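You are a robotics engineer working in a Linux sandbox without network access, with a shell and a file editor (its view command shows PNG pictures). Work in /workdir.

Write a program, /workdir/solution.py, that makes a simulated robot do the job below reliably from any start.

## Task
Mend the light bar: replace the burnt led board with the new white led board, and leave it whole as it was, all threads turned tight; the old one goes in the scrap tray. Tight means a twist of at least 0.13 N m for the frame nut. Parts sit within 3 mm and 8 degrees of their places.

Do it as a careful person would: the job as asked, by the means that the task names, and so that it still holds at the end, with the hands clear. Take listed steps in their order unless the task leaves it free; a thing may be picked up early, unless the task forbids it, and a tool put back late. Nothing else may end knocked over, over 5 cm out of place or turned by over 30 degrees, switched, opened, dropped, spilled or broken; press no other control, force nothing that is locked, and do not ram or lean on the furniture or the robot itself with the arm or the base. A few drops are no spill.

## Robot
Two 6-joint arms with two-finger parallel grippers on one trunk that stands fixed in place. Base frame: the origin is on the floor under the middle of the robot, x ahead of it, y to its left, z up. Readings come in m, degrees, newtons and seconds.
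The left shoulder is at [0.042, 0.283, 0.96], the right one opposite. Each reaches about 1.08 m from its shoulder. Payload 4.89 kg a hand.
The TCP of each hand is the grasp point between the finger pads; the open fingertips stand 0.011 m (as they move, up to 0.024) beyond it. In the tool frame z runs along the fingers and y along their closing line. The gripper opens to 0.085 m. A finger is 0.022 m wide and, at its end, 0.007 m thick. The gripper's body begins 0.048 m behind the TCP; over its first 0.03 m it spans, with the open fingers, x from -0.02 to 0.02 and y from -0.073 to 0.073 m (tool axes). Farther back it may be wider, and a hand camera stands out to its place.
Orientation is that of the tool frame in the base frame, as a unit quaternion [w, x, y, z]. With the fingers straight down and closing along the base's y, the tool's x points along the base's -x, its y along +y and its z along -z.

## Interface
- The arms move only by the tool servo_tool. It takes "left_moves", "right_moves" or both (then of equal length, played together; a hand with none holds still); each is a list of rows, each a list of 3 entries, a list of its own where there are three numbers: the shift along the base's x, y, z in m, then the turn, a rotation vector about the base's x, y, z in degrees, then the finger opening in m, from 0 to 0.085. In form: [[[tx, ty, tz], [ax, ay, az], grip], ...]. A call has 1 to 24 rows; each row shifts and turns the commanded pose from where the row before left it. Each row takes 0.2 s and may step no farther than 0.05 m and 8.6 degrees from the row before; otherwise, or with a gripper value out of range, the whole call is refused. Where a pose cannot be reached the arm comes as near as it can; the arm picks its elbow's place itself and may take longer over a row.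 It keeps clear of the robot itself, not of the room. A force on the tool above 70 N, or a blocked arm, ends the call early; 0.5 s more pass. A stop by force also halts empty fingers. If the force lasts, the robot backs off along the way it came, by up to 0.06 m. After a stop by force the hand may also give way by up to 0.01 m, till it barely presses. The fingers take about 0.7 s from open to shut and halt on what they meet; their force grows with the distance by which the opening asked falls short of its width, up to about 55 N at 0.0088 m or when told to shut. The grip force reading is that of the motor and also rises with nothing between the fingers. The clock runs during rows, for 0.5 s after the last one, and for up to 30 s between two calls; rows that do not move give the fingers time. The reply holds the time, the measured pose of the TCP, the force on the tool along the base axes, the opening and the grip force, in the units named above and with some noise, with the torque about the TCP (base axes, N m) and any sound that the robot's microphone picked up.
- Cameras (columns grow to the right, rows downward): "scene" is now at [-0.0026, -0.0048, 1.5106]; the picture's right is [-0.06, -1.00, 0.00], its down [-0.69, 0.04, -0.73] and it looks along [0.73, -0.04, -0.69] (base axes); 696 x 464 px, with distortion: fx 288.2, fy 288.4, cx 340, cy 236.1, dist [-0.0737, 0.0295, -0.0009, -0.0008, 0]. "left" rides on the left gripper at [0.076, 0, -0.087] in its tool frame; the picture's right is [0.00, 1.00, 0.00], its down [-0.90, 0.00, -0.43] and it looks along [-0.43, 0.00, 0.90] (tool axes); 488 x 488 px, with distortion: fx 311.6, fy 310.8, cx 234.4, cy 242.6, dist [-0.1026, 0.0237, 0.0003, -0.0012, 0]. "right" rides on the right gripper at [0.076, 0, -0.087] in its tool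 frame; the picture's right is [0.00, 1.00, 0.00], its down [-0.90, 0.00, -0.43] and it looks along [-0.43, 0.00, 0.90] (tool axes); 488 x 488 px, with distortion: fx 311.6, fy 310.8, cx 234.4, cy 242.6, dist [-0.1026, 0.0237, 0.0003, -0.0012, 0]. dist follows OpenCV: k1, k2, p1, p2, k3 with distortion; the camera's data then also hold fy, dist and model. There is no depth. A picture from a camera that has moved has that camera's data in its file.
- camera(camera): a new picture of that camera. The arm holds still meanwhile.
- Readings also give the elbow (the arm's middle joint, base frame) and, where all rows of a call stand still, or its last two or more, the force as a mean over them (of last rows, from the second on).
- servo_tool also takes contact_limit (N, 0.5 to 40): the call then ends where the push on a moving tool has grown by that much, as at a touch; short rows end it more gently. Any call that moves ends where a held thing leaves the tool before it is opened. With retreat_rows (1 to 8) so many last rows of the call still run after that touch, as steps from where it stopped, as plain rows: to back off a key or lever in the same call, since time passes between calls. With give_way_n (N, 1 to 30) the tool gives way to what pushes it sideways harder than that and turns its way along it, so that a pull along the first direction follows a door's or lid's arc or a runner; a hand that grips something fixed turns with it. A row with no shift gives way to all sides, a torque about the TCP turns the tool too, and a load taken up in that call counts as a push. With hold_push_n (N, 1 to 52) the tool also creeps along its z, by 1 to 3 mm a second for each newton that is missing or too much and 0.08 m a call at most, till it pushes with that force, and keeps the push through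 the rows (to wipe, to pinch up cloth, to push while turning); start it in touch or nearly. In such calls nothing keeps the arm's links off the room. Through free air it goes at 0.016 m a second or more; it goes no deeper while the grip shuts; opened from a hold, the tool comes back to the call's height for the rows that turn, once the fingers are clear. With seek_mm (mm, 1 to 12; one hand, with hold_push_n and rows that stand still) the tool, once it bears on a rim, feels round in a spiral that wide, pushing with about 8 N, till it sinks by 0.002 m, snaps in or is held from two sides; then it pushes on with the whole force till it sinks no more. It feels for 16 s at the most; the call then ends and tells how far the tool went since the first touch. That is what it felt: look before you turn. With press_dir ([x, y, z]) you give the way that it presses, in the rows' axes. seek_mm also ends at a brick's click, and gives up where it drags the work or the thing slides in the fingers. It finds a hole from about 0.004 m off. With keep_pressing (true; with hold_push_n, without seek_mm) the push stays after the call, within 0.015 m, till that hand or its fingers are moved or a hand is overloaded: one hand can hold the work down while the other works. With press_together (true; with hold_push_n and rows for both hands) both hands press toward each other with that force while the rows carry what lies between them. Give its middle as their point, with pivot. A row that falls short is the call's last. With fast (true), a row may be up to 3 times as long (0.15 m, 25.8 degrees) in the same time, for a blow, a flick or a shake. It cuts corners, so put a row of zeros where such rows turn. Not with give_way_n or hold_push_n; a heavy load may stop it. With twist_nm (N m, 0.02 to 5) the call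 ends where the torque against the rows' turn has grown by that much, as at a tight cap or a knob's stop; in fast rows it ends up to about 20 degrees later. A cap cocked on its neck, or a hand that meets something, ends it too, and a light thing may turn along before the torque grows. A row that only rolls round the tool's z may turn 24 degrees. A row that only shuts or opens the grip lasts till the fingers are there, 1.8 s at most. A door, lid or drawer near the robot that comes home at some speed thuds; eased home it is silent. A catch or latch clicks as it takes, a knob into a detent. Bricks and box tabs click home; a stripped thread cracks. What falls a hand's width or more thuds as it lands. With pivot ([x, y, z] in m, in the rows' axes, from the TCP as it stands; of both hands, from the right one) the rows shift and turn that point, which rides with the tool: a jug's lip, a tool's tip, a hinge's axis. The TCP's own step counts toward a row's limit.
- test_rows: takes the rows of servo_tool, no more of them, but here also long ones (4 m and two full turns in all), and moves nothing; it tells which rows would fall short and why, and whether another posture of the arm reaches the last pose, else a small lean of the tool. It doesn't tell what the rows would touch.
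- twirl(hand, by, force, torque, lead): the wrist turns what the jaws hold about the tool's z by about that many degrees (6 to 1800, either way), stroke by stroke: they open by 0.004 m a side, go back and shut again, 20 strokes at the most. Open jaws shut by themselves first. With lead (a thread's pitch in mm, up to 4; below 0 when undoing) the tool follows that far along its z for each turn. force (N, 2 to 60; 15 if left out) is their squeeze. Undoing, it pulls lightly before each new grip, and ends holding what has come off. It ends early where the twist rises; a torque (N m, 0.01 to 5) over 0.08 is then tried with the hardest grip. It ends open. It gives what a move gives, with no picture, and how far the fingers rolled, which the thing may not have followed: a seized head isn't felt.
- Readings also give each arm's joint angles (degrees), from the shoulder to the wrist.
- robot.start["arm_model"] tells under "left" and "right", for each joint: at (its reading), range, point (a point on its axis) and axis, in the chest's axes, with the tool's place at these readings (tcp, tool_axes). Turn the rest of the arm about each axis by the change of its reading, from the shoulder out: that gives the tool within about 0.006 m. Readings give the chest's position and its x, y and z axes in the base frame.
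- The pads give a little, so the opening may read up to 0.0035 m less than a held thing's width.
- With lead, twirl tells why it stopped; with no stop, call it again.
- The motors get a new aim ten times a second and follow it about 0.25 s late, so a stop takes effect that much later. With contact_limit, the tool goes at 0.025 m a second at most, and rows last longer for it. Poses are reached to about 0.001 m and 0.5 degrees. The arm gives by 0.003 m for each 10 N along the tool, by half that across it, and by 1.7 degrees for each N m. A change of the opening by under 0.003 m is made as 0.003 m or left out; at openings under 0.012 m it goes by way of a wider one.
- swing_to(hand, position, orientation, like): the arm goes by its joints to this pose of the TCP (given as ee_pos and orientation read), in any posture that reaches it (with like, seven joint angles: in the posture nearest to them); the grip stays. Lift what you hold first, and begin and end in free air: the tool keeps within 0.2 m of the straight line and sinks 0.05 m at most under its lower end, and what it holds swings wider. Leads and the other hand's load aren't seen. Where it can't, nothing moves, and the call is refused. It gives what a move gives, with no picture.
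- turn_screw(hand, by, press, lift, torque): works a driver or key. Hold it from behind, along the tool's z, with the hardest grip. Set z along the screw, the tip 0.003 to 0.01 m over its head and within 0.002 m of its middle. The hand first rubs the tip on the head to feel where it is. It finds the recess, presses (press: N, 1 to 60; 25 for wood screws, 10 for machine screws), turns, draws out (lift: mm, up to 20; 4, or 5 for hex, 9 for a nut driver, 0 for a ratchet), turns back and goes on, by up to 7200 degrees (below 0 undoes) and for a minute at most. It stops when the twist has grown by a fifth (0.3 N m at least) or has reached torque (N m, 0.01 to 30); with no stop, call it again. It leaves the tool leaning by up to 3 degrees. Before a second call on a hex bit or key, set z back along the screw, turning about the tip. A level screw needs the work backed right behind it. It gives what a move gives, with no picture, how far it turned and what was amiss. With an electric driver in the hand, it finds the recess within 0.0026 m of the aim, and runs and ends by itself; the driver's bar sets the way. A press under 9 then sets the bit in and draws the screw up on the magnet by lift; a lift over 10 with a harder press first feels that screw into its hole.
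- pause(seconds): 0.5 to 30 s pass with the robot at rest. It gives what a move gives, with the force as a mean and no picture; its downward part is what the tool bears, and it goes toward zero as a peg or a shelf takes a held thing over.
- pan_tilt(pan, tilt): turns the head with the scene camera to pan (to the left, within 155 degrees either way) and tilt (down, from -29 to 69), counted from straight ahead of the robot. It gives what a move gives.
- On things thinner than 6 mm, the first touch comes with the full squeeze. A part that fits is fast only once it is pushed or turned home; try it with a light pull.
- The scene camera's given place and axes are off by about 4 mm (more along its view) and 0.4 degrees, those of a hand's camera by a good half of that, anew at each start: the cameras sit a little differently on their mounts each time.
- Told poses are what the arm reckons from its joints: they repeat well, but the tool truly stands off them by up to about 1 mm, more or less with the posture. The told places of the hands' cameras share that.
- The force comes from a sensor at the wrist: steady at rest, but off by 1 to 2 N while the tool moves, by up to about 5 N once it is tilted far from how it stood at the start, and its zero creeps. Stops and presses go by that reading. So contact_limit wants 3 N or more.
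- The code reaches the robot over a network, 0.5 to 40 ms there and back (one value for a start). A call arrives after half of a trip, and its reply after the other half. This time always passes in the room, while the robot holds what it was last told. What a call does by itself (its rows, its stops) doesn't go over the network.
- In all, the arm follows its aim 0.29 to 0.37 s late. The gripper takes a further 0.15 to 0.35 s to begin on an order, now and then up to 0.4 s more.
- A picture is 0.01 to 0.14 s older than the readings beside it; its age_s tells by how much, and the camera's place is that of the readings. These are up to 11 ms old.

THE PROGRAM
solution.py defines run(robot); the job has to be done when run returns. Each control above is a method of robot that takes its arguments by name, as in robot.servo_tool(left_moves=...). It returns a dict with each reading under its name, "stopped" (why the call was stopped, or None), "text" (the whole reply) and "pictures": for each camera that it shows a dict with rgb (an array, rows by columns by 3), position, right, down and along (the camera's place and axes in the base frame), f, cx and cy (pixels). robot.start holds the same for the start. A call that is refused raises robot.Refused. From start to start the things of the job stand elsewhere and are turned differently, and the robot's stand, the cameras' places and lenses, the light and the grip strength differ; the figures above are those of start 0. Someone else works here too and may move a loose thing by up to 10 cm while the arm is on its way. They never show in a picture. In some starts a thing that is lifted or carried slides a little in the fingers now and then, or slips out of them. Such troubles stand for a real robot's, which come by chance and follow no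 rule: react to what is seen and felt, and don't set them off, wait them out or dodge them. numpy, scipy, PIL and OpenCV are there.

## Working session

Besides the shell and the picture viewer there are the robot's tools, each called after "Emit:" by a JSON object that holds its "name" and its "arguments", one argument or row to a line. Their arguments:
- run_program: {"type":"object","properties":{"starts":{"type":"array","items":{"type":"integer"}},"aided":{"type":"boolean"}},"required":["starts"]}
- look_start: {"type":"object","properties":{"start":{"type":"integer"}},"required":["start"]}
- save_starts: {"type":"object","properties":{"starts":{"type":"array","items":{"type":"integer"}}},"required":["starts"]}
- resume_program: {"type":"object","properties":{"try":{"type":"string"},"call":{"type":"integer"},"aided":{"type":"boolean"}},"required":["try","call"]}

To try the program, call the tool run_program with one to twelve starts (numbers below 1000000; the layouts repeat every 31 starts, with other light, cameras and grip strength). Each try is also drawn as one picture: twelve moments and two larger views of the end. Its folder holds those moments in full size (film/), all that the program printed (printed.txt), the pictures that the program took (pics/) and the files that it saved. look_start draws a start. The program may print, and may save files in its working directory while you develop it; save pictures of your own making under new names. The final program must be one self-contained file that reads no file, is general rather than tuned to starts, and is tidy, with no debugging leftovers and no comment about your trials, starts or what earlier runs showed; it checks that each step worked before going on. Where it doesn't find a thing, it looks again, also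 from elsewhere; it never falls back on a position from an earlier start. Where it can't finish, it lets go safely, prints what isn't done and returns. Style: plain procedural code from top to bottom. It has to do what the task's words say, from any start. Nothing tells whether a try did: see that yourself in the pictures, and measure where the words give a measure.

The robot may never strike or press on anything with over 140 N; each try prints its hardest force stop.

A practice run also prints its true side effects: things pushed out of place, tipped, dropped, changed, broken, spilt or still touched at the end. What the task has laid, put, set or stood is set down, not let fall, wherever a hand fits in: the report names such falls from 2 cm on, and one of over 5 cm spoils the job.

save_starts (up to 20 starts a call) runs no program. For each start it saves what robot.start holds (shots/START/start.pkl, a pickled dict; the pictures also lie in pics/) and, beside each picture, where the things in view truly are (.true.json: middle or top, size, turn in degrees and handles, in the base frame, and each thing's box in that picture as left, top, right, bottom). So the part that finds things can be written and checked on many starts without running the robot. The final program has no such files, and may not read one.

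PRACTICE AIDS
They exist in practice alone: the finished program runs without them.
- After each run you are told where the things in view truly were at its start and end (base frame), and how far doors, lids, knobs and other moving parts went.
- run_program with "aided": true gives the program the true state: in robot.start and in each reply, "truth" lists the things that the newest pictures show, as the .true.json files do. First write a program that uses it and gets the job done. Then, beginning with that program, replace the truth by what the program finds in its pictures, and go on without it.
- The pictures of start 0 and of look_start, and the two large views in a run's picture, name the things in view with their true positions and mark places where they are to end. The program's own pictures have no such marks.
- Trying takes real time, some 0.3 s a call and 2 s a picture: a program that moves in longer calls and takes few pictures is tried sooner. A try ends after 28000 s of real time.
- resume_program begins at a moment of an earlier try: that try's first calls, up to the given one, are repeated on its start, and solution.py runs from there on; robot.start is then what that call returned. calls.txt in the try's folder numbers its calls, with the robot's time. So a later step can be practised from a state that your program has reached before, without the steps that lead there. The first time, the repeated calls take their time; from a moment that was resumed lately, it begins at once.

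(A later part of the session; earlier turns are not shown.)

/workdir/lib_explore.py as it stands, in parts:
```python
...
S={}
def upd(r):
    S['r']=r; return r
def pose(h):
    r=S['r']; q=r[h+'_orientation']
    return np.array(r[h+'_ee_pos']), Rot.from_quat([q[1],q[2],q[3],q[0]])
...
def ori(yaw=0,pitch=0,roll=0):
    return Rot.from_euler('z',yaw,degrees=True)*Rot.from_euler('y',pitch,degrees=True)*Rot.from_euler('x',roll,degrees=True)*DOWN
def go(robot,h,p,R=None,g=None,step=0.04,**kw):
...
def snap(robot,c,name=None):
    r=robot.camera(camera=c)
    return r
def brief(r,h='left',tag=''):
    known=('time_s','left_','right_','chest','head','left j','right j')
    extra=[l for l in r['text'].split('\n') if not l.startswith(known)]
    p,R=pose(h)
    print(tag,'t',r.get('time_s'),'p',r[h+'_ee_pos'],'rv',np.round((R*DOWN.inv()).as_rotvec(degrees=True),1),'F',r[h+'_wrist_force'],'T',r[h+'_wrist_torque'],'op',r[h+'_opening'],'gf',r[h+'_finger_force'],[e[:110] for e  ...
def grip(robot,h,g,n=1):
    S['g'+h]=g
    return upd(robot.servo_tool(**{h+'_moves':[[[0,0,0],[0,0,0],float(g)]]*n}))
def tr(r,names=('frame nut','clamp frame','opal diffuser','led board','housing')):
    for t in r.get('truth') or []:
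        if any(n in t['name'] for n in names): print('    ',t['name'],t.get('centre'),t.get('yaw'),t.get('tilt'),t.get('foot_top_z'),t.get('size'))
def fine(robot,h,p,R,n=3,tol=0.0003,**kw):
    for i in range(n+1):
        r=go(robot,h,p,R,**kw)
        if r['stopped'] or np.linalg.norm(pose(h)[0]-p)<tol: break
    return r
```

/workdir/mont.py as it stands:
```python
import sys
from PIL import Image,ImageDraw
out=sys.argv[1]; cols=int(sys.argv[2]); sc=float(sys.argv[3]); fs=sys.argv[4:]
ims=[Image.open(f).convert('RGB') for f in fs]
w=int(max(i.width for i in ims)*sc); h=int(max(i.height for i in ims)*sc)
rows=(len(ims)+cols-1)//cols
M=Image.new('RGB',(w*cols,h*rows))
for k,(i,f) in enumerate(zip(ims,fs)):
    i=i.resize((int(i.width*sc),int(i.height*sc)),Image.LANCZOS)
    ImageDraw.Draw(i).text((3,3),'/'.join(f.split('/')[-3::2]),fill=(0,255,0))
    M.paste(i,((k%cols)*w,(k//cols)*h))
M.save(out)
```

```bash
cd /workdir; head -44 runs/008_start0/printed.txt | cut -c1-200; P=runs/008_start0/pics; L=($(ls $P/*.png | tail -6)); python3 mont.py a.png 3 1.3 ${L[@]}; tail -3 runs/008_start0/calls.txt
```

```text
0 1 [0.8195, 0.1757, 0.8601] [0.11 0.23 0.  ]
0 1 [0.8203, 0.1755, 0.86] [0.11 0.23 0.  ]
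0 1 [0.8203, 0.1755, 0.8601] [0.11 0.23 0.  ]
0 1 [0.8211, 0.1757, 0.86] [0.11 0.23 0.  ]
0 1 [0.8211, 0.1757, 0.86] [0.11 0.23 0.  ]
0 -1 [0.8211, 0.1757, 0.86] [0.11 0.23 0.  ]
0 -1 [0.8203, 0.1756, 0.8601] [0.11 0.23 0.  ]
0 -1 [0.8202, 0.1756, 0.8601] [0.11 0.23 0.  ]
0 -1 [0.8203, 0.1756, 0.8601] [0.11 0.23 0.  ]
0 -1 [0.8192, 0.1754, 0.8598] [0.11 0.23 0.  ]
0 -1 [0.8192, 0.1754, 0.8598] [0.11 0.23 0.  ]
1 1 [0.8193, 0.1754, 0.8598] [0.11 0.23 0.  ]
1 1 [0.8194, 0.1766, 0.8599] [0.11 0.23 0.  ]
1 1 [0.8194, 0.1766, 0.8599] [0.11 0.23 0.  ]
1 1 [0.8195, 0.1776, 0.86] [0.11 0.23 0.  ]
1 1 [0.8195, 0.1776, 0.86] [0.11 0.23 0.  ]
1 -1 [0.8195, 0.1776, 0.86] [0.11 0.23 0.  ]
1 -1 [0.8195, 0.1776, 0.86] [0.11 0.23 0.  ]
1 -1 [0.8194, 0.1766, 0.8597] [0.11 0.23 0.  ]
1 -1 [0.8194, 0.1766, 0.8598] [0.11 0.23 0.  ]
1 -1 [0.8194, 0.1755, 0.8599] [0.11 0.23 0.  ]
1 -1 [0.8194, 0.1756, 0.8599] [0.11 0.23 0.  ]
2 1 [0.8193, 0.1756, 0.8607] [0.11 0.23 0.  ]
2 1 [0.8194, 0.1756, 0.8607] [0.11 0.23 0.  ]
2 1 [0.8193, 0.1755, 0.8618] [0.11 0.23 0.  ]
2 1 [0.8194, 0.1755, 0.8619] [0.11 0.23 0.  ]
2 1 [0.8194, 0.1755, 0.8619] [0.11 0.23 0.  ]
2 -1 [0.8194, 0.1755, 0.8619] [0.11 0.23 0.  ]
2 -1 [0.8194, 0.1755, 0.8619] [0.11 0.23 0.  ]
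2 -1 [0.8193, 0.1755, 0.8607] [0.11 0.23 0.  ]
2 -1 [0.8193, 0.1755, 0.8607] [0.11 0.23 0.  ]
2 -1 [0.8193, 0.1755, 0.8607] [0.11 0.23 0.  ]
2 -1 [0.8192, 0.1756, 0.8598] [0.11 0.23 0.  ]
set nut t 263.8 p [0.8397, 0.25, 0.7977] rv [-0.1 -0.2  0. ] F [-0.1, 0.2, -0.1] T [-0.04, -0.06, 0.01] op 0.0207 gf 23.8 ['stopped in row 7 (left hand): the force on the tool changed by as much as wa
     frame nut [0.839, 0.25, 0.77] 88.0 0 [0.76, 0.781] [0.021, 0.02, 0.021]
     frame nut [0.82, 0.005, 0.803] -90.0 0 [0.793, 0.814] [0.021, 0.02, 0.021]
 t 275.2 p [0.8201, 0.0046, 0.8293] rv [-0.2 -0.2  0. ] F [-0.5, 0.7, -0.4] T [-0.11, -0.08, 0.01] op 0.0354 gf 0.1 []
twirl t 344.6 p [0.8201, 0.0043, 0.8315] rv [  0.3   1.  129.7] F [-0.4, 0.4, -0.5] T [-0.04, -0.06, 0.0] op 0.0316 gf 0.0 ['fingers rolled: -850.0', 'strokes: 6']
twirl t 410.7 p [0.8208, 0.0034, 0.8347] rv [-1.000e-01  1.000e-01  1.299e+02] F [-0.3, 0.3, -0.8] T [-0.03, -0.05, -0.01] op 0.0316 gf 0.0 ['fingers rolled: -720.0', 'strokes: 5']
twirl t 458.3 p [0.8197, 0.0028, 0.841] rv [ -0.3  -0.7 130.1] F [-0.6, 0.1, -0.8] T [0.0, -0.1, -0.02] op 0.0207 gf 54.6 ['fingers rolled: -540.0', 'strokes: 4', 'stopped: it has come off its thread 
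 t 463.9 p [0.8201, 0.0028, 0.8612] rv [-0.2  0.   0.5] F [-0.3, 0.1, -0.7] T [-0.01, -0.06, -0.02] op 0.0207 gf 24.1 []
     frame nut [0.839, 0.25, 0.77] 88.0 0 [0.76, 0.781] [0.021, 0.02, 0.021]
     frame nut [0.82, 0.003, 0.833] 91.0 0 [0.823, 0.844] [0.021, 0.02, 0.021]
set nut t 469.1 p [0.8403, 0.3099, 0.7986] rv [ 0.2 -0.1 -0.1] F [0.0, 0.2, 0.0] T [-0.03, 0.01, 0.01] op 0.0207 gf 24.1 ['stopped in row 6 (left hand): the force on the tool changed by as much as was
110 484.4 s camera
111 487.3 s servo_tool
112 487.3 s camera
```

View /workdir/a.png

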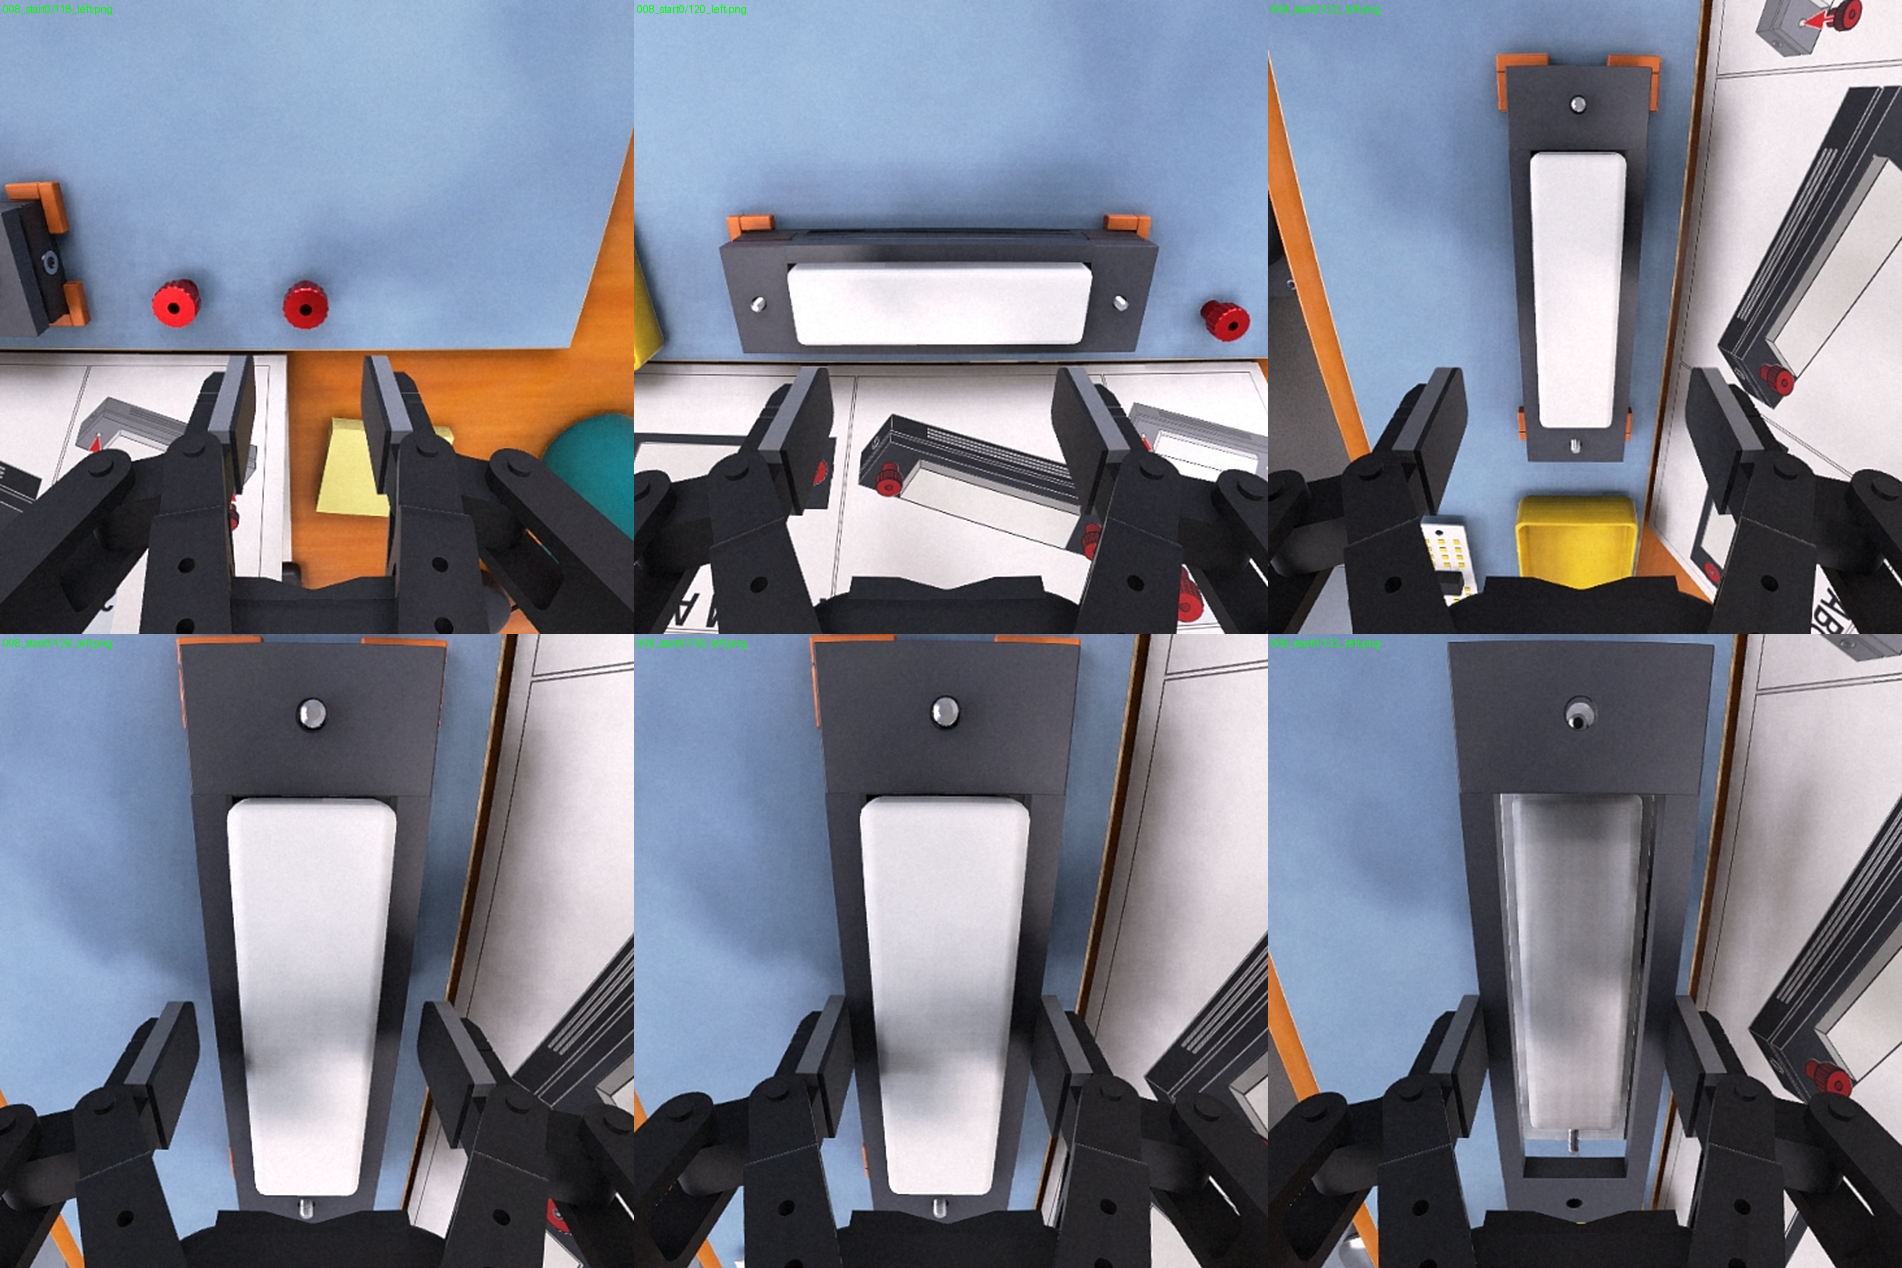

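```bash
cd /workdir; cat lib_explore.py > solution.py; cat >> solution.py <<'E'
def run(robot):
    upd(robot.start)
    fx,fy=0.82,0.09
    h='left'
    S['gleft']=0.052
    r=go(robot,h,[fx-0.09,fy+0.23,0.835],ori(-90)); snap(robot,h)
    r=go(robot,h,[fx-0.09,fy+0.23,0.79],ori(-90))
    r=go(robot,h,[fx-0.09,fy+0.23,0.77],ori(-90),step=0.002,contact_limit=3); brief(r,tag='set frame')
    grip(robot,h,0.07)
    r=go(robot,h,[fx-0.09,fy+0.23,0.86],ori(-90)); tr(snap(robot,h),('frame',))
    r=go(robot,h,[fx,fy,0.86],ori(-90),g=0.052); snap(robot,h)
    r=fine(robot,h,[fx,fy,0.81],ori(-90),contact_limit=4); brief(r)
    r=grip(robot,h,0.033); brief(r); snap(robot,h)
    p,R=pose(h)
    r=go(robot,h,p+[0,0,0.03],R,step=0.003,contact_limit=10); brief(r); tr(snap(robot,h),('diffuser','board'))
    r=go(robot,h,[fx-0.09,fy-0.0,0.84],ori(-90)); snap(robot,h)
    r=go(robot,h,[fx-0.09,fy-0.0,0.80],ori(-90))
    r=go(robot,h,[fx-0.09,fy-0.0,0.77],ori(-90),step=0.002,contact_limit=3); brief(r,tag='set diffuser')
    grip(robot,h,0.055)
    r=go(robot,h,[fx-0.09,fy,0.86],ori(-90)); tr(snap(robot,h),('diffuser',))
    r=go(robot,h,[fx,fy,0.86],ori(0),g=0.04); tr(snap(robot,h),('board',))
    r=go(robot,h,[fx,fy,0.825],ori(0),g=0.04); snap(robot,h)
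    r=go(robot,h,[fx-0.04,fy,0.83],ori(0,-25),g=0.04); snap(robot,h)
    r=go(robot,h,[fx,fy,0.825],ori(0),g=0.03)
E
```

```text
(no output)
```

Emit:
{"name": "resume_program", "arguments": {
  "try": "008_start0",
  "call": 111,
  "aided": true
}}

```text
start 0: the program ran to its end; ended at 521 s after 31 calls; force stops 0; side effects: none; picture: runs/009_start0/film.png
truly, at the start (base frame, m): white led board middle [0.717, -0.17, 0.775], turned -90.0 degrees; opal diffuser middle [0.82, 0.09, 0.791], turned -90.0 degrees; clamp frame middle [0.82, 0.09, 0.788], turned -90.0 degrees; frame nut middle [0.82, 0.176, 0.803], turned -90.0 degrees; frame nut middle [0.82, 0.004, 0.803], turned -90.0 degrees; lightbar scrap top [0.822, -0.165, 0.764], turned -90.0 degrees; scrap tray middle [0.822, -0.165, 0.773], turned -90.0 degrees; light bar board middle [0.775, 0.09, 0.759], turned -90.0 degrees
truly, at the end (base frame, m): white led board middle [0.717, -0.17, 0.775], turned -90.0 degrees; opal diffuser middle [0.73, 0.09, 0.771], turned -90.0 degrees; clamp frame middle [0.73, 0.32, 0.765], turned -90.0 degrees; frame nut middle [0.839, 0.25, 0.77], turned 88.0 degrees; burnt led board middle [0.82, 0.09, 0.773], turned -90.0 degrees; lightbar scrap top [0.822, -0.165, 0.764], turned -90.0 degrees; light bar housing middle [0.82, 0.09, 0.779], turned -90.0 degrees; light bar board middle [0.775, 0.09, 0.759], turned -90.0 degrees; light bar leaflet middle [0.976, 0.09, 0.883], turned -90.0 degrees; scrap tray middle [0.822, -0.165, 0.773], turned -90.0 degrees; keyboard middle [1.15, 0.09, 0.763], turned -88.0 degrees; computer mouse middle [1.05, -0.185, 0.769], turned -84.0 degrees; stylus middle [0.966, -0.3, 0.753], turned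 -78.0 degrees
set frame t 492.6 p [0.7303, 0.3201, 0.7818] rv [  0.1   0.1 -90.3] F [-0.1, 0.4, 0.5] T [-0.17, 0.02, 0.0] op 0.0561 gf 17.5 ['stopped in row 7 (left hand): the force on the tool changed by as much as was asked; the commanded pose now li']
     clamp frame [0.73, 0.32, 0.765] -90.0 0 [0.76, 0.77] [0.2, 0.056, 0.01]
     frame nut [0.839, 0.25, 0.77] 88.0 0 [0.76, 0.781] [0.021, 0.02, 0.021]
     frame nut [0.84, 0.31, 0.77] 90.0 0 [0.76, 0.781] [0.021, 0.02, 0.021]
 t 502.4 p [0.8207, 0.09, 0.8094] rv [ -0.4   0.  -90.2] F [0.0, 0.4, -0.6] T [-0.04, -0.02, -0.01] op 0.0524 gf 0.1 []
 t 504.6 p [0.8206, 0.09, 0.8094] rv [ -0.4   0.  -90.2] F [-0.5, 0.9, 0.5] T [0.0, 0.01, 0.0] op 0.0381 gf 21.7 []
 t 507.4 p [0.8207, 0.0898, 0.8394] rv [ -0.4   0.  -90.2] F [-0.3, 0.0, -0.7] T [0.0, -0.05, -0.05] op 0.0381 gf 21.5 []
     white led board [0.717, -0.17, 0.775] -90.0 0 [0.768, 0.781] [0.134, 0.04, 0.013]
     opal diffuser [0.821, 0.09, 0.821] -90.0 0 [0.81, 0.832] [0.192, 0.05, 0.022]
     light bar board [0.775, 0.09, 0.759] -90.0 0 [0.75, 0.768] [0.74, 0.2, 0.018]
     keyboard [1.15, 0.09, 0.763] -88.0 0 [0.75, 0.776] [0.44, 0.135, 0.026]
set diffuser t 511.6 p [0.7304, 0.0902, 0.7899] rv [  0.    0.1 -89.7] F [0.1, 0.2, -0.5] T [0.01, 0.02, 0.0] op 0.0381 gf 21.5 ['stopped in row 7 (left hand): the force on the tool changed by as much as was asked; the commanded pose now li']
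     opal diffuser [0.73, 0.09, 0.771] -90.0 0 [0.76, 0.782] [0.192, 0.05, 0.022]
     white led board [0.717, -0.17, 0.775] -90.0 0 [0.768, 0.781] [0.134, 0.04, 0.013]
     burnt led board [0.82, 0.09, 0.773] -90.0 0 [0.766, 0.779] [0.134, 0.04, 0.013]
     light bar board [0.775, 0.09, 0.759] -90.0 0 [0.75, 0.768] [0.74, 0.2, 0.018]
     keyboard [1.15, 0.09, 0.763] -88.0 0 [0.75, 0.776] [0.44, 0.135, 0.026]
```

```bash
cd /workdir; P=runs/009_start0/pics; L=($(ls $P/*.png | tail -10)); python3 mont.py a.png 3 1.3 ${L[1]} ${L[3]} ${L[4]} ${L[6]} ${L[8]} ${L[9]}; tail -3 runs/009_start0/calls.txt
```

```text
140 519.5 s servo_tool
141 519.5 s camera
142 521.0 s servo_tool
```

View /workdir/a.png

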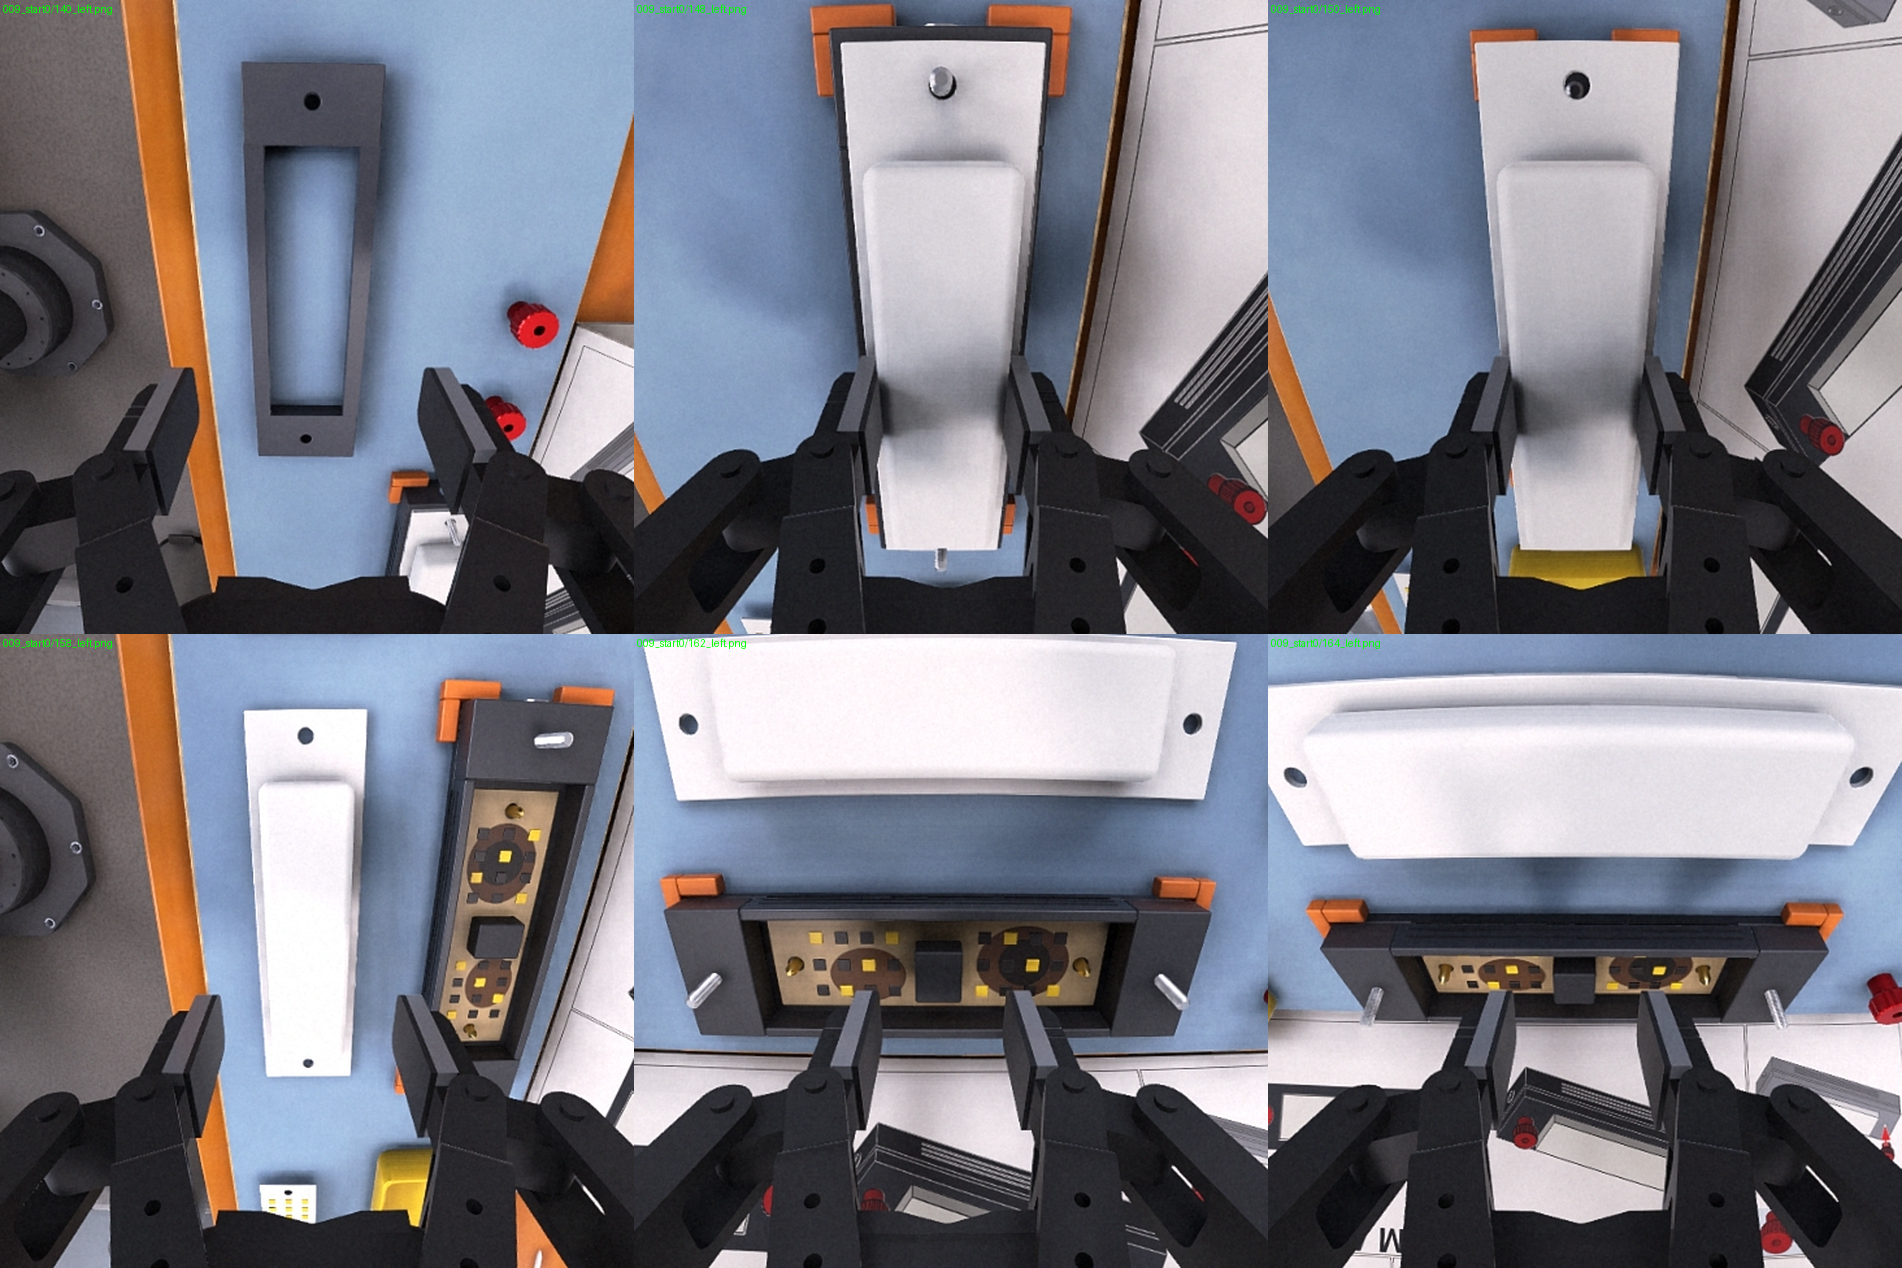

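```bash
cd /workdir; cat lib_explore.py > solution.py; cat >> solution.py <<'E'
def tcp(tip,R,ext):
    return np.array(tip)-R.apply([0,0,ext])
def run(robot):
    upd(robot.start)
    fx,fy=0.82,0.09
    go(robot,'left',[fx,fy,0.9],ori(0),g=0.03)
    go(robot,'left',[0.65,0.4,1.0],ori(0),g=0.03)
    h='right'
    R=ori(0,-8)
    go(robot,h,[0.75,0,0.9],R,g=0.03)
    go(robot,h,tcp([fx,fy,0.81],R,0.0244),R); snap(robot,h)
    r=fine(robot,h,tcp([fx,fy,0.7715],R,0.0244),R,contact_limit=4); brief(r,h)
    r=grip(robot,h,0.012); brief(r,h); snap(robot,h)
    r=go(robot,h,tcp([fx,fy,0.81],R,0.0244),R,step=0.003,contact_limit=10); brief(r,h); tr(snap(robot,h),('led board',))
    r=go(robot,h,tcp([fx,fy,0.815],R,0.0244),R)
    r=go(robot,h,tcp([fx,fy-0.15,0.815],R,0.0244),R); snap(robot,h)
    r=go(robot,h,tcp([fx,fy-0.255,0.815],R,0.0244),R)
    r=go(robot,h,tcp([fx,fy-0.255,0.76],R,0.0244),R,step=0.003,contact_limit=3); brief(r,h)
    grip(robot,h,0.03)
    r=go(robot,h,tcp([fx,fy-0.255,0.82],R,0.0244),R); tr(snap(robot,h),('led board',))
    r=go(robot,h,tcp([0.717,-0.17,0.82],R,0.0244),R); snap(robot,h)
    r=fine(robot,h,tcp([0.717,-0.17,0.7735],R,0.0244),R,contact_limit=4); brief(r,h)
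    r=grip(robot,h,0.012); brief(r,h); snap(robot,h)
    r=go(robot,h,tcp([0.717,-0.17,0.815],R,0.0244),R); tr(snap(robot,h),('led board',))
    r=go(robot,h,tcp([fx,fy,0.815],R,0.0244),R); snap(robot,h)
    r=fine(robot,h,tcp([fx,fy,0.79],R,0.0244),R,contact_limit=4); brief(r,h); tr(snap(robot,h),('led board',))
    r=go(robot,h,tcp([fx,fy,0.765],R,0.0244),R,step=0.002,contact_limit=4); brief(r,h); tr(snap(robot,h),('led board',))
    grip(robot,h,0.03)
    r=go(robot,h,tcp([fx,fy,0.82],R,0.0244),R); tr(snap(robot,h),('led board',))
    go(robot,h,[0.6,-0.35,1.0],ori(0))
    h='left'
    r=go(robot,h,[fx-0.09,fy,0.86],ori(-90),g=0.052)
    r=fine(robot,h,[fx-0.09,fy,0.79],ori(-90),contact_limit=4); brief(r)
    r=grip(robot,h,0.033); brief(r)
    r=go(robot,h,[fx-0.09,fy,0.835],ori(-90))
    r=fine(robot,h,[fx,fy,0.835],ori(-90)); brief(r); tr(snap(robot,h),('diffuser',))
    r=go(robot,h,[fx,fy,0.80],ori(-90),step=0.002,contact_limit=4); brief(r); tr(snap(robot,h),('diffuser',))
    grip(robot,h,0.052)
    r=go(robot,h,[fx,fy,0.86],ori(-90)); tr(snap(robot,h),('diffuser',))
    r=go(robot,h,[fx-0.09,fy+0.23,0.86],ori(-90),g=0.07)
    r=fine(robot,h,[fx-0.09,fy+0.23,0.782],ori(-90),contact_limit=4); brief(r)
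    r=grip(robot,h,0.052); brief(r)
    r=go(robot,h,[fx-0.09,fy+0.23,0.835],ori(-90))
    r=fine(robot,h,[fx,fy,0.835],ori(-90)); brief(r); tr(snap(robot,h),('clamp',))
    r=go(robot,h,[fx,fy,0.795],ori(-90),step=0.002,contact_limit=4); brief(r); tr(snap(robot,h),('clamp',))
    grip(robot,h,0.07)
    r=go(robot,h,[fx,fy,0.87],ori(-90)); tr(snap(robot,h))
    r=go(robot,h,[0.839,0.25,0.87],ori(0),g=0.035)
    r=fine(robot,h,[0.839,0.25,0.7975],ori(0),contact_limit=4); brief(r)
    r=grip(robot,h,0.016); brief(r); snap(robot,h)
    r=go(robot,h,[0.839,0.25,0.845],ori(0))
    r=fine(robot,h,[fx,fy+0.086,0.845],ori(0)); brief(r); tr(snap(robot,h),('nut',))
E
```

```text
(no output)
```

Emit:
{"name": "resume_program", "arguments": {
  "try": "009_start0",
  "call": 142,
  "aided": true
}}

```text
start 0: the program ran to its end; ended at 631 s after 88 calls; force stops 0; side effects: lightbar nut0 is still touched; picture: runs/010_start0/film.png
truly, at the start (base frame, m): white led board middle [0.717, -0.17, 0.775], turned -90.0 degrees; opal diffuser middle [0.82, 0.09, 0.791], turned -90.0 degrees; clamp frame middle [0.82, 0.09, 0.788], turned -90.0 degrees; frame nut middle [0.82, 0.176, 0.803], turned -90.0 degrees; frame nut middle [0.82, 0.004, 0.803], turned -90.0 degrees; lightbar scrap top [0.822, -0.165, 0.764], turned -90.0 degrees; scrap tray middle [0.822, -0.165, 0.773], turned -90.0 degrees; light bar board middle [0.775, 0.09, 0.759], turned -90.0 degrees
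truly, at the end (base frame, m): opal diffuser middle [0.82, 0.091, 0.791], turned -90.0 degrees; clamp frame middle [0.82, 0.09, 0.788], turned -90.0 degrees; frame nut middle [0.821, 0.177, 0.817], turned 88.0 degrees; frame nut middle [0.84, 0.31, 0.77], turned 90.0 degrees; burnt led board middle [0.821, -0.165, 0.771], turned -90.0 degrees; lightbar scrap top [0.822, -0.165, 0.764], turned -90.0 degrees; light bar housing middle [0.82, 0.09, 0.779], turned -90.0 degrees; light bar board middle [0.775, 0.09, 0.759], turned -90.0 degrees; light bar leaflet middle [0.976, 0.09, 0.883], turned -90.0 degrees; sticky notes middle [0.97, 0.36, 0.755], turned -97.0 degrees; scrap tray middle [0.822, -0.165, 0.773], turned -90.0 degrees; keyboard middle [1.15, 0.09, 0.763], turned -88.0 degrees; near video light middle [1.15, 0.43, 0.926], turned -65.0 degrees; computer mouse middle [1.05, -0.185, 0.769], turned -84.0 degrees; stylus middle [0.966, -0.3, 0.753], turned -78.0 degrees
truly, parts that move: touch panel turns from 21 (shut) to 50 (open) degrees: 20.7 at the start, 20.7 to 20.7 on the way, 20.7 at the end
] op 0.052 gf 0.1 []
 t 584.0 p [0.7298, 0.0905, 0.7903] rv [ -0.3   0.1 -89.9] F [-0.3, 0.2, 0.1] T [-0.09, -0.04, -0.02] op 0.0381 gf 21.6 []
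 t 589.0 p [0.8193, 0.0908, 0.8345] rv [ -0.3   0.4 -89.9] F [0.0, -0.1, -1.3] T [0.02, 0.0, 0.0] op 0.0381 gf 21.2 []
     opal diffuser [0.819, 0.091, 0.815] -90.0 0 [0.804, 0.826] [0.192, 0.05, 0.022]
 t 592.7 p [0.8201, 0.0911, 0.8103] rv [  0.1  -0.1 -89.8] F [0.5, -0.1, 0.3] T [-0.03, 0.04, 0.0] op 0.0381 gf 21.9 ['stopped in row 16 (left hand): the force on the tool changed by as much as was asked; the commanded pose now l']
     opal diffuser [0.82, 0.091, 0.791] -90.0 0 [0.78, 0.802] [0.192, 0.05, 0.022]
     opal diffuser [0.82, 0.091, 0.791] -90.0 0 [0.78, 0.802] [0.192, 0.05, 0.022]
 t 603.8 p [0.7301, 0.3197, 0.7822] rv [  0.    0.1 -90. ] F [0.5, -0.4, -0.6] T [0.07, 0.07, 0.0] op 0.07 gf 0.0 []
 t 605.0 p [0.7293, 0.3197, 0.7822] rv [  0.    0.1 -90. ] F [-0.1, 0.4, 1.0] T [-0.02, 0.0, -0.01] op 0.0561 gf 17.4 []
 t 610.8 p [0.8192, 0.0891, 0.8355] rv [  0.4   0.3 -89.9] F [0.4, -0.2, -0.8] T [0.05, 0.06, 0.0] op 0.0561 gf 16.6 []
     clamp frame [0.819, 0.09, 0.818] -90.0 0 [0.812, 0.824] [0.2, 0.056, 0.01]
 t 615.1 p [0.8196, 0.0896, 0.8053] rv [  0.    0.  -90.2] F [-0.2, 0.2, 0.5] T [-0.11, -0.03, 0.01] op 0.0561 gf 17.1 ['stopped in row 19 (left hand): the force on the tool changed by as much as was asked; the commanded pose now l']
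     clamp frame [0.82, 0.09, 0.788] -90.0 0 [0.783, 0.793] [0.2, 0.056, 0.01]
     white led board [0.82, 0.09, 0.773] -90.0 0 [0.766, 0.779] [0.134, 0.04, 0.013]
     opal diffuser [0.82, 0.091, 0.791] -90.0 0 [0.78, 0.802] [0.192, 0.05, 0.022]
     clamp frame [0.82, 0.09, 0.788] -90.0 0 [0.783, 0.793] [0.2, 0.056, 0.01]
     frame nut [0.839, 0.25, 0.77] 88.0 0 [0.76, 0.781] [0.021, 0.02, 0.021]
     burnt led board [0.821, -0.165, 0.771] -90.0 0 [0.764, 0.777] [0.134, 0.04, 0.013]
     light bar housing [0.82, 0.09, 0.779] -90.0 0 [0.76, 0.798] [0.2, 0.056, 0.038]
 t 624.1 p [0.8391, 0.2499, 0.7975] rv [0.3 0.3 0. ] F [0.1, 0.4, 0.2] T [-0.07, 0.01, 0.02] op 0.0354 gf 0.0 []
 t 626.2 p [0.8391, 0.2499, 0.7974] rv [ 0.3  0.3 -0.1] F [-0.1, 0.5, 0.1] T [-0.06, -0.03, 0.01] op 0.0207 gf 21.5 []
 t 631.2 p [0.8202, 0.1767, 0.8446] rv [ 0.2 -0.3 -0.1] F [0.2, 0.0, -0.6] T [0.03, 0.01, -0.01] op 0.0207 gf 22.0 []
     frame nut [0.821, 0.177, 0.817] 88.0 1 [0.807, 0.828] [0.021, 0.02, 0.021]
     frame nut [0.84, 0.31, 0.77] 90.0 0 [0.76, 0.781] [0.021, 0.02, 0.021]
```

```bash
cd /workdir; head -32 runs/010_start0/printed.txt | cut -c1-160; tail -2 runs/010_start0/calls.txt; cat lib_explore.py > solution.py; cat >> solution.py <<'E'
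def run(robot):
    upd(robot.start)
    fx,fy=0.82,0.09
    h='left'
    S['gleft']=0.016
    r=fine(robot,h,[fx-0.0005,fy+0.0855,0.84],ori(0)); brief(r); tr(snap(robot,h),('nut',))
    r=go(robot,h,[fx-0.0005,fy+0.0855,0.82],ori(0),step=0.002,contact_limit=4); brief(r); tr(snap(robot,h),('nut',))
    for i in range(5):
        r=upd(robot.twirl(hand=h,by=1800,lead=0.8,force=30,torque=0.2)); brief(r,tag='twirl'); 
        tr(snap(robot,h),('nut',))
        if r['stopped'] or 'stopped' in r['text']: break
    print(r['text']); print({k:v for k,v in r.items() if k not in('text','truth')})
E
```

```text
 t 533.8 p [0.8163, 0.09, 0.7966] rv [ 0.  -8.   0.3] F [0.2, -0.4, -0.3] T [0.06, 0.01, 0.03] op 0.0299 gf 0.1 []
 t 535.5 p [0.8163, 0.09, 0.7967] rv [ 0.  -8.   0.3] F [0.5, -0.4, -0.1] T [0.04, 0.05, 0.04] op 0.018 gf 27.7 []
 t 538.8 p [0.8162, 0.0896, 0.8338] rv [ 0.  -8.  -0.2] F [0.6, -0.3, -0.9] T [0.04, 0.08, -0.01] op 0.018 gf 28.0 []
     white led board [0.717, -0.17, 0.775] -90.0 0 [0.768, 0.781] [0.134, 0.04, 0.013]
     burnt led board [0.82, 0.09, 0.81] -90.0 0 [0.803, 0.817] [0.134, 0.04, 0.013]
 t 546.8 p [0.8168, -0.1645, 0.7944] rv [ 0.2 -8.  -0.2] F [0.4, 0.2, 0.8] T [-0.07, 0.01, 0.04] op 0.018 gf 27.9 ['stopped in row 18 (right hand): the force on
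     white led board [0.717, -0.17, 0.775] -90.0 0 [0.768, 0.781] [0.134, 0.04, 0.013]
     burnt led board [0.821, -0.165, 0.771] -90.0 0 [0.764, 0.777] [0.134, 0.04, 0.013]
 t 555.6 p [0.7131, -0.1701, 0.7971] rv [-0.2 -7.7 -0.1] F [0.7, -0.4, 0.3] T [0.07, 0.09, 0.02] op 0.0299 gf 0.1 []
 t 557.1 p [0.7131, -0.17, 0.7971] rv [-0.2 -7.7 -0.1] F [0.5, -0.3, 0.0] T [0.05, 0.08, 0.03] op 0.018 gf 27.8 []
     white led board [0.718, -0.169, 0.817] -90.0 0 [0.81, 0.824] [0.134, 0.04, 0.013]
     burnt led board [0.821, -0.165, 0.771] -90.0 0 [0.764, 0.777] [0.134, 0.04, 0.013]
 t 564.6 p [0.8164, 0.0901, 0.8141] rv [ 0.1 -7.6 -0.3] F [0.2, 0.2, -0.3] T [-0.05, 0.04, 0.01] op 0.018 gf 26.8 []
     white led board [0.82, 0.09, 0.792] -90.0 0 [0.785, 0.798] [0.134, 0.04, 0.013]
 t 567.9 p [0.8164, 0.0901, 0.7952] rv [ 0.  -8.   0.2] F [-0.2, -0.3, 0.8] T [0.0, 0.01, 0.02] op 0.018 gf 27.6 ['stopped in row 13 (right hand): the force on 
     white led board [0.82, 0.09, 0.773] -90.0 0 [0.766, 0.779] [0.134, 0.04, 0.013]
     white led board [0.82, 0.09, 0.773] -90.0 0 [0.766, 0.779] [0.134, 0.04, 0.013]
 t 582.7 p [0.7298, 0.0905, 0.79] rv [ -0.4   0.1 -89.9] F [-0.2, 0.4, -0.2] T [-0.04, -0.03, 0.0] op 0.052 gf 0.1 []
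 t 584.0 p [0.7298, 0.0905, 0.7903] rv [ -0.3   0.1 -89.9] F [-0.3, 0.2, 0.1] T [-0.09, -0.04, -0.02] op 0.0381 gf 21.6 []
 t 589.0 p [0.8193, 0.0908, 0.8345] rv [ -0.3   0.4 -89.9] F [0.0, -0.1, -1.3] T [0.02, 0.0, 0.0] op 0.0381 gf 21.2 []
     opal diffuser [0.819, 0.091, 0.815] -90.0 0 [0.804, 0.826] [0.192, 0.05, 0.022]
 t 592.7 p [0.8201, 0.0911, 0.8103] rv [  0.1  -0.1 -89.8] F [0.5, -0.1, 0.3] T [-0.03, 0.04, 0.0] op 0.0381 gf 21.9 ['stopped in row 16 (left hand): the force 
     opal diffuser [0.82, 0.091, 0.791] -90.0 0 [0.78, 0.802] [0.192, 0.05, 0.022]
     opal diffuser [0.82, 0.091, 0.791] -90.0 0 [0.78, 0.802] [0.192, 0.05, 0.022]
 t 603.8 p [0.7301, 0.3197, 0.7822] rv [  0.    0.1 -90. ] F [0.5, -0.4, -0.6] T [0.07, 0.07, 0.0] op 0.07 gf 0.0 []
 t 605.0 p [0.7293, 0.3197, 0.7822] rv [  0.    0.1 -90. ] F [-0.1, 0.4, 1.0] T [-0.02, 0.0, -0.01] op 0.0561 gf 17.4 []
 t 610.8 p [0.8192, 0.0891, 0.8355] rv [  0.4   0.3 -89.9] F [0.4, -0.2, -0.8] T [0.05, 0.06, 0.0] op 0.0561 gf 16.6 []
     clamp frame [0.819, 0.09, 0.818] -90.0 0 [0.812, 0.824] [0.2, 0.056, 0.01]
 t 615.1 p [0.8196, 0.0896, 0.8053] rv [  0.    0.  -90.2] F [-0.2, 0.2, 0.5] T [-0.11, -0.03, 0.01] op 0.0561 gf 17.1 ['stopped in row 19 (left hand): the forc
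     clamp frame [0.82, 0.09, 0.788] -90.0 0 [0.783, 0.793] [0.2, 0.056, 0.01]
     white led board [0.82, 0.09, 0.773] -90.0 0 [0.766, 0.779] [0.134, 0.04, 0.013]
     opal diffuser [0.82, 0.091, 0.791] -90.0 0 [0.78, 0.802] [0.192, 0.05, 0.022]
229 631.2 s servo_tool
230 631.2 s camera
```

Emit:
{"name": "resume_program", "arguments": {
  "try": "010_start0",
  "call": 229,
  "aided": true
}}

```text
start 0: the program ran to its end; ended at 794 s after 13 calls; force stops 0; side effects: none; picture: runs/011_start0/film.png
truly, at the start (base frame, m): white led board middle [0.717, -0.17, 0.775], turned -90.0 degrees; opal diffuser middle [0.82, 0.09, 0.791], turned -90.0 degrees; clamp frame middle [0.82, 0.09, 0.788], turned -90.0 degrees; frame nut middle [0.82, 0.176, 0.803], turned -90.0 degrees; frame nut middle [0.82, 0.004, 0.803], turned -90.0 degrees; lightbar scrap top [0.822, -0.165, 0.764], turned -90.0 degrees; scrap tray middle [0.822, -0.165, 0.773], turned -90.0 degrees; light bar board middle [0.775, 0.09, 0.759], turned -90.0 degrees
truly, at the end (base frame, m): opal diffuser middle [0.82, 0.091, 0.791], turned -90.0 degrees; clamp frame middle [0.819, 0.09, 0.788], turned -91.0 degrees; frame nut middle [0.82, 0.176, 0.803], turned -143.0 degrees; frame nut middle [0.84, 0.31, 0.77], turned 90.0 degrees; burnt led board middle [0.821, -0.165, 0.771], turned -90.0 degrees; lightbar scrap top [0.822, -0.165, 0.764], turned -90.0 degrees; light bar housing middle [0.82, 0.09, 0.779], turned -90.0 degrees; light bar board middle [0.775, 0.09, 0.759], turned -90.0 degrees; light bar leaflet middle [0.976, 0.09, 0.883], turned -90.0 degrees; sticky notes middle [0.97, 0.36, 0.755], turned -97.0 degrees; scrap tray middle [0.822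, -0.165, 0.773], turned -90.0 degrees; keyboard middle [1.15, 0.09, 0.763], turned -88.0 degrees; near video light middle [1.15, 0.43, 0.926], turned -65.0 degrees; computer mouse middle [1.05, -0.185, 0.769], turned -84.0 degrees; stylus middle [0.966, -0.3, 0.753], turned -78.0 degrees
truly, parts that move: touch panel turns from 21 (shut) to 50 (open) degrees: 20.7 at the start, 20.7 to 20.7 on the way, 20.7 at the end
0', 'strokes: 6']
     frame nut [0.82, 0.176, 0.804] -74.0 0 [0.793, 0.814] [0.021, 0.02, 0.021]
     frame nut [0.84, 0.31, 0.77] 90.0 0 [0.76, 0.781] [0.021, 0.02, 0.021]
twirl t 793.6 p [0.8202, 0.1752, 0.8317] rv [  0.5   0.1 -71. ] F [-0.1, -0.3, -0.5] T [0.05, -0.02, -0.02] op 0.032 gf 0.0 ['fingers rolled: 79.0', 'strokes: 3', 'stopped: the twist at the wrist rose to the torque asked for']
     frame nut [0.82, 0.176, 0.803] -143.0 0 [0.793, 0.814] [0.021, 0.02, 0.021]
     frame nut [0.84, 0.31, 0.77] 90.0 0 [0.76, 0.781] [0.021, 0.02, 0.021]
time_s: 793.6
left_ee_pos: [0.8202, 0.1752, 0.8317]
left_orientation: [-0.001, 0.581, 0.814, 0.004]
left_wrist_force: [-0.1, -0.3, -0.5]
left_mean force: [-0.04, -0.26, -0.76]
left_wrist_torque: [0.05, -0.02, -0.02]
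left_opening: 0.032
left_finger_force: 0.0
left_joint angles: [8.4, 50.5, 0.0, 63.0, 113.5, 90.5, -62.6]
left_elbow: [0.3839, 0.3649, 1.2299]
right_ee_pos: [0.599, -0.3506, 0.9998]
right_orientation: [0.0, -0.001, 1.0, -0.003]
right_wrist_force: [0.1, 0.7, 0.1]
right_mean force: [0.03, 0.68, 0.08]
right_wrist_torque: [-0.09, 0.01, 0.0]
right_opening: 0.0299
right_finger_force: 0.0
right_joint angles: [-6.8, 8.2, 0.0, 102.6, 110.8, 90.3, -6.9]
right_elbow: [0.1211, -0.4201, 1.381]
chest position: [-0.0, 0.0001, 0.96]
chest axes: [[1.0, 0.0, 0.0], [0.0, 1.0, 0.0], [0.0, 0.0, 1.0]]
head pan, tilt: [-3.3, 43.4]
fingers rolled: 79.0
strokes: 3
stopped: the twist at the wrist rose to the torque asked for
{'stopped': 'the twist at the wrist rose to the torque asked for', 'time_s': 793.6, 'left_ee_pos': [0.8202, 0.1752, 0.8317], 'left_orientation': [-0.001, 0.581, 0.814, 0.004], 'left_wrist_force': [-0.1, -0.3, -0.5], 'left_mean force': [-0.04, -0.26, -0.76], 'left_wrist_torque': [0.05, -0.02, -0.02], 'left_opening': 0.032, 'left_finger_force': 0.0, 'left_joint angles': [8.4, 50.5, 0.0, 63.0, 113.5, 90.5, -62.6], 'left_elbow': [0.3839, 0.3649, 1.2299], 'right_ee_pos': [0.599, -0.3506, 0.9998], 'right_orientation': [0.0, -0.001, 1.0, -0.003], 'right_wrist_force': [0.1, 0.7, 0.1], 'right_mean force': [0.03, 0.68, 0.08], 'right_wrist_torque': [-0.09, 0.01, 0.0], 'right_opening': 0.0299, 'right_finger_force': 0.0, 'right_joint angles': [-6.8, 8.2, 0.0, 102.6, 110.8, 90.3, -6.9], 'right_elbow': [0.1211, -0.4201, 1.381], 'chest position': [-0.0, 0.0001, 0.96], 'chest axes': [[1.0, 0.0, 0.0], [0.0, 1.0, 0.0], [0.0, 0.0, 1.0]], 'head pan, tilt': [-3.3, 43.4], 'fingers rolled': 79.0, 'strokes': 3, 'pictures': {}}
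```

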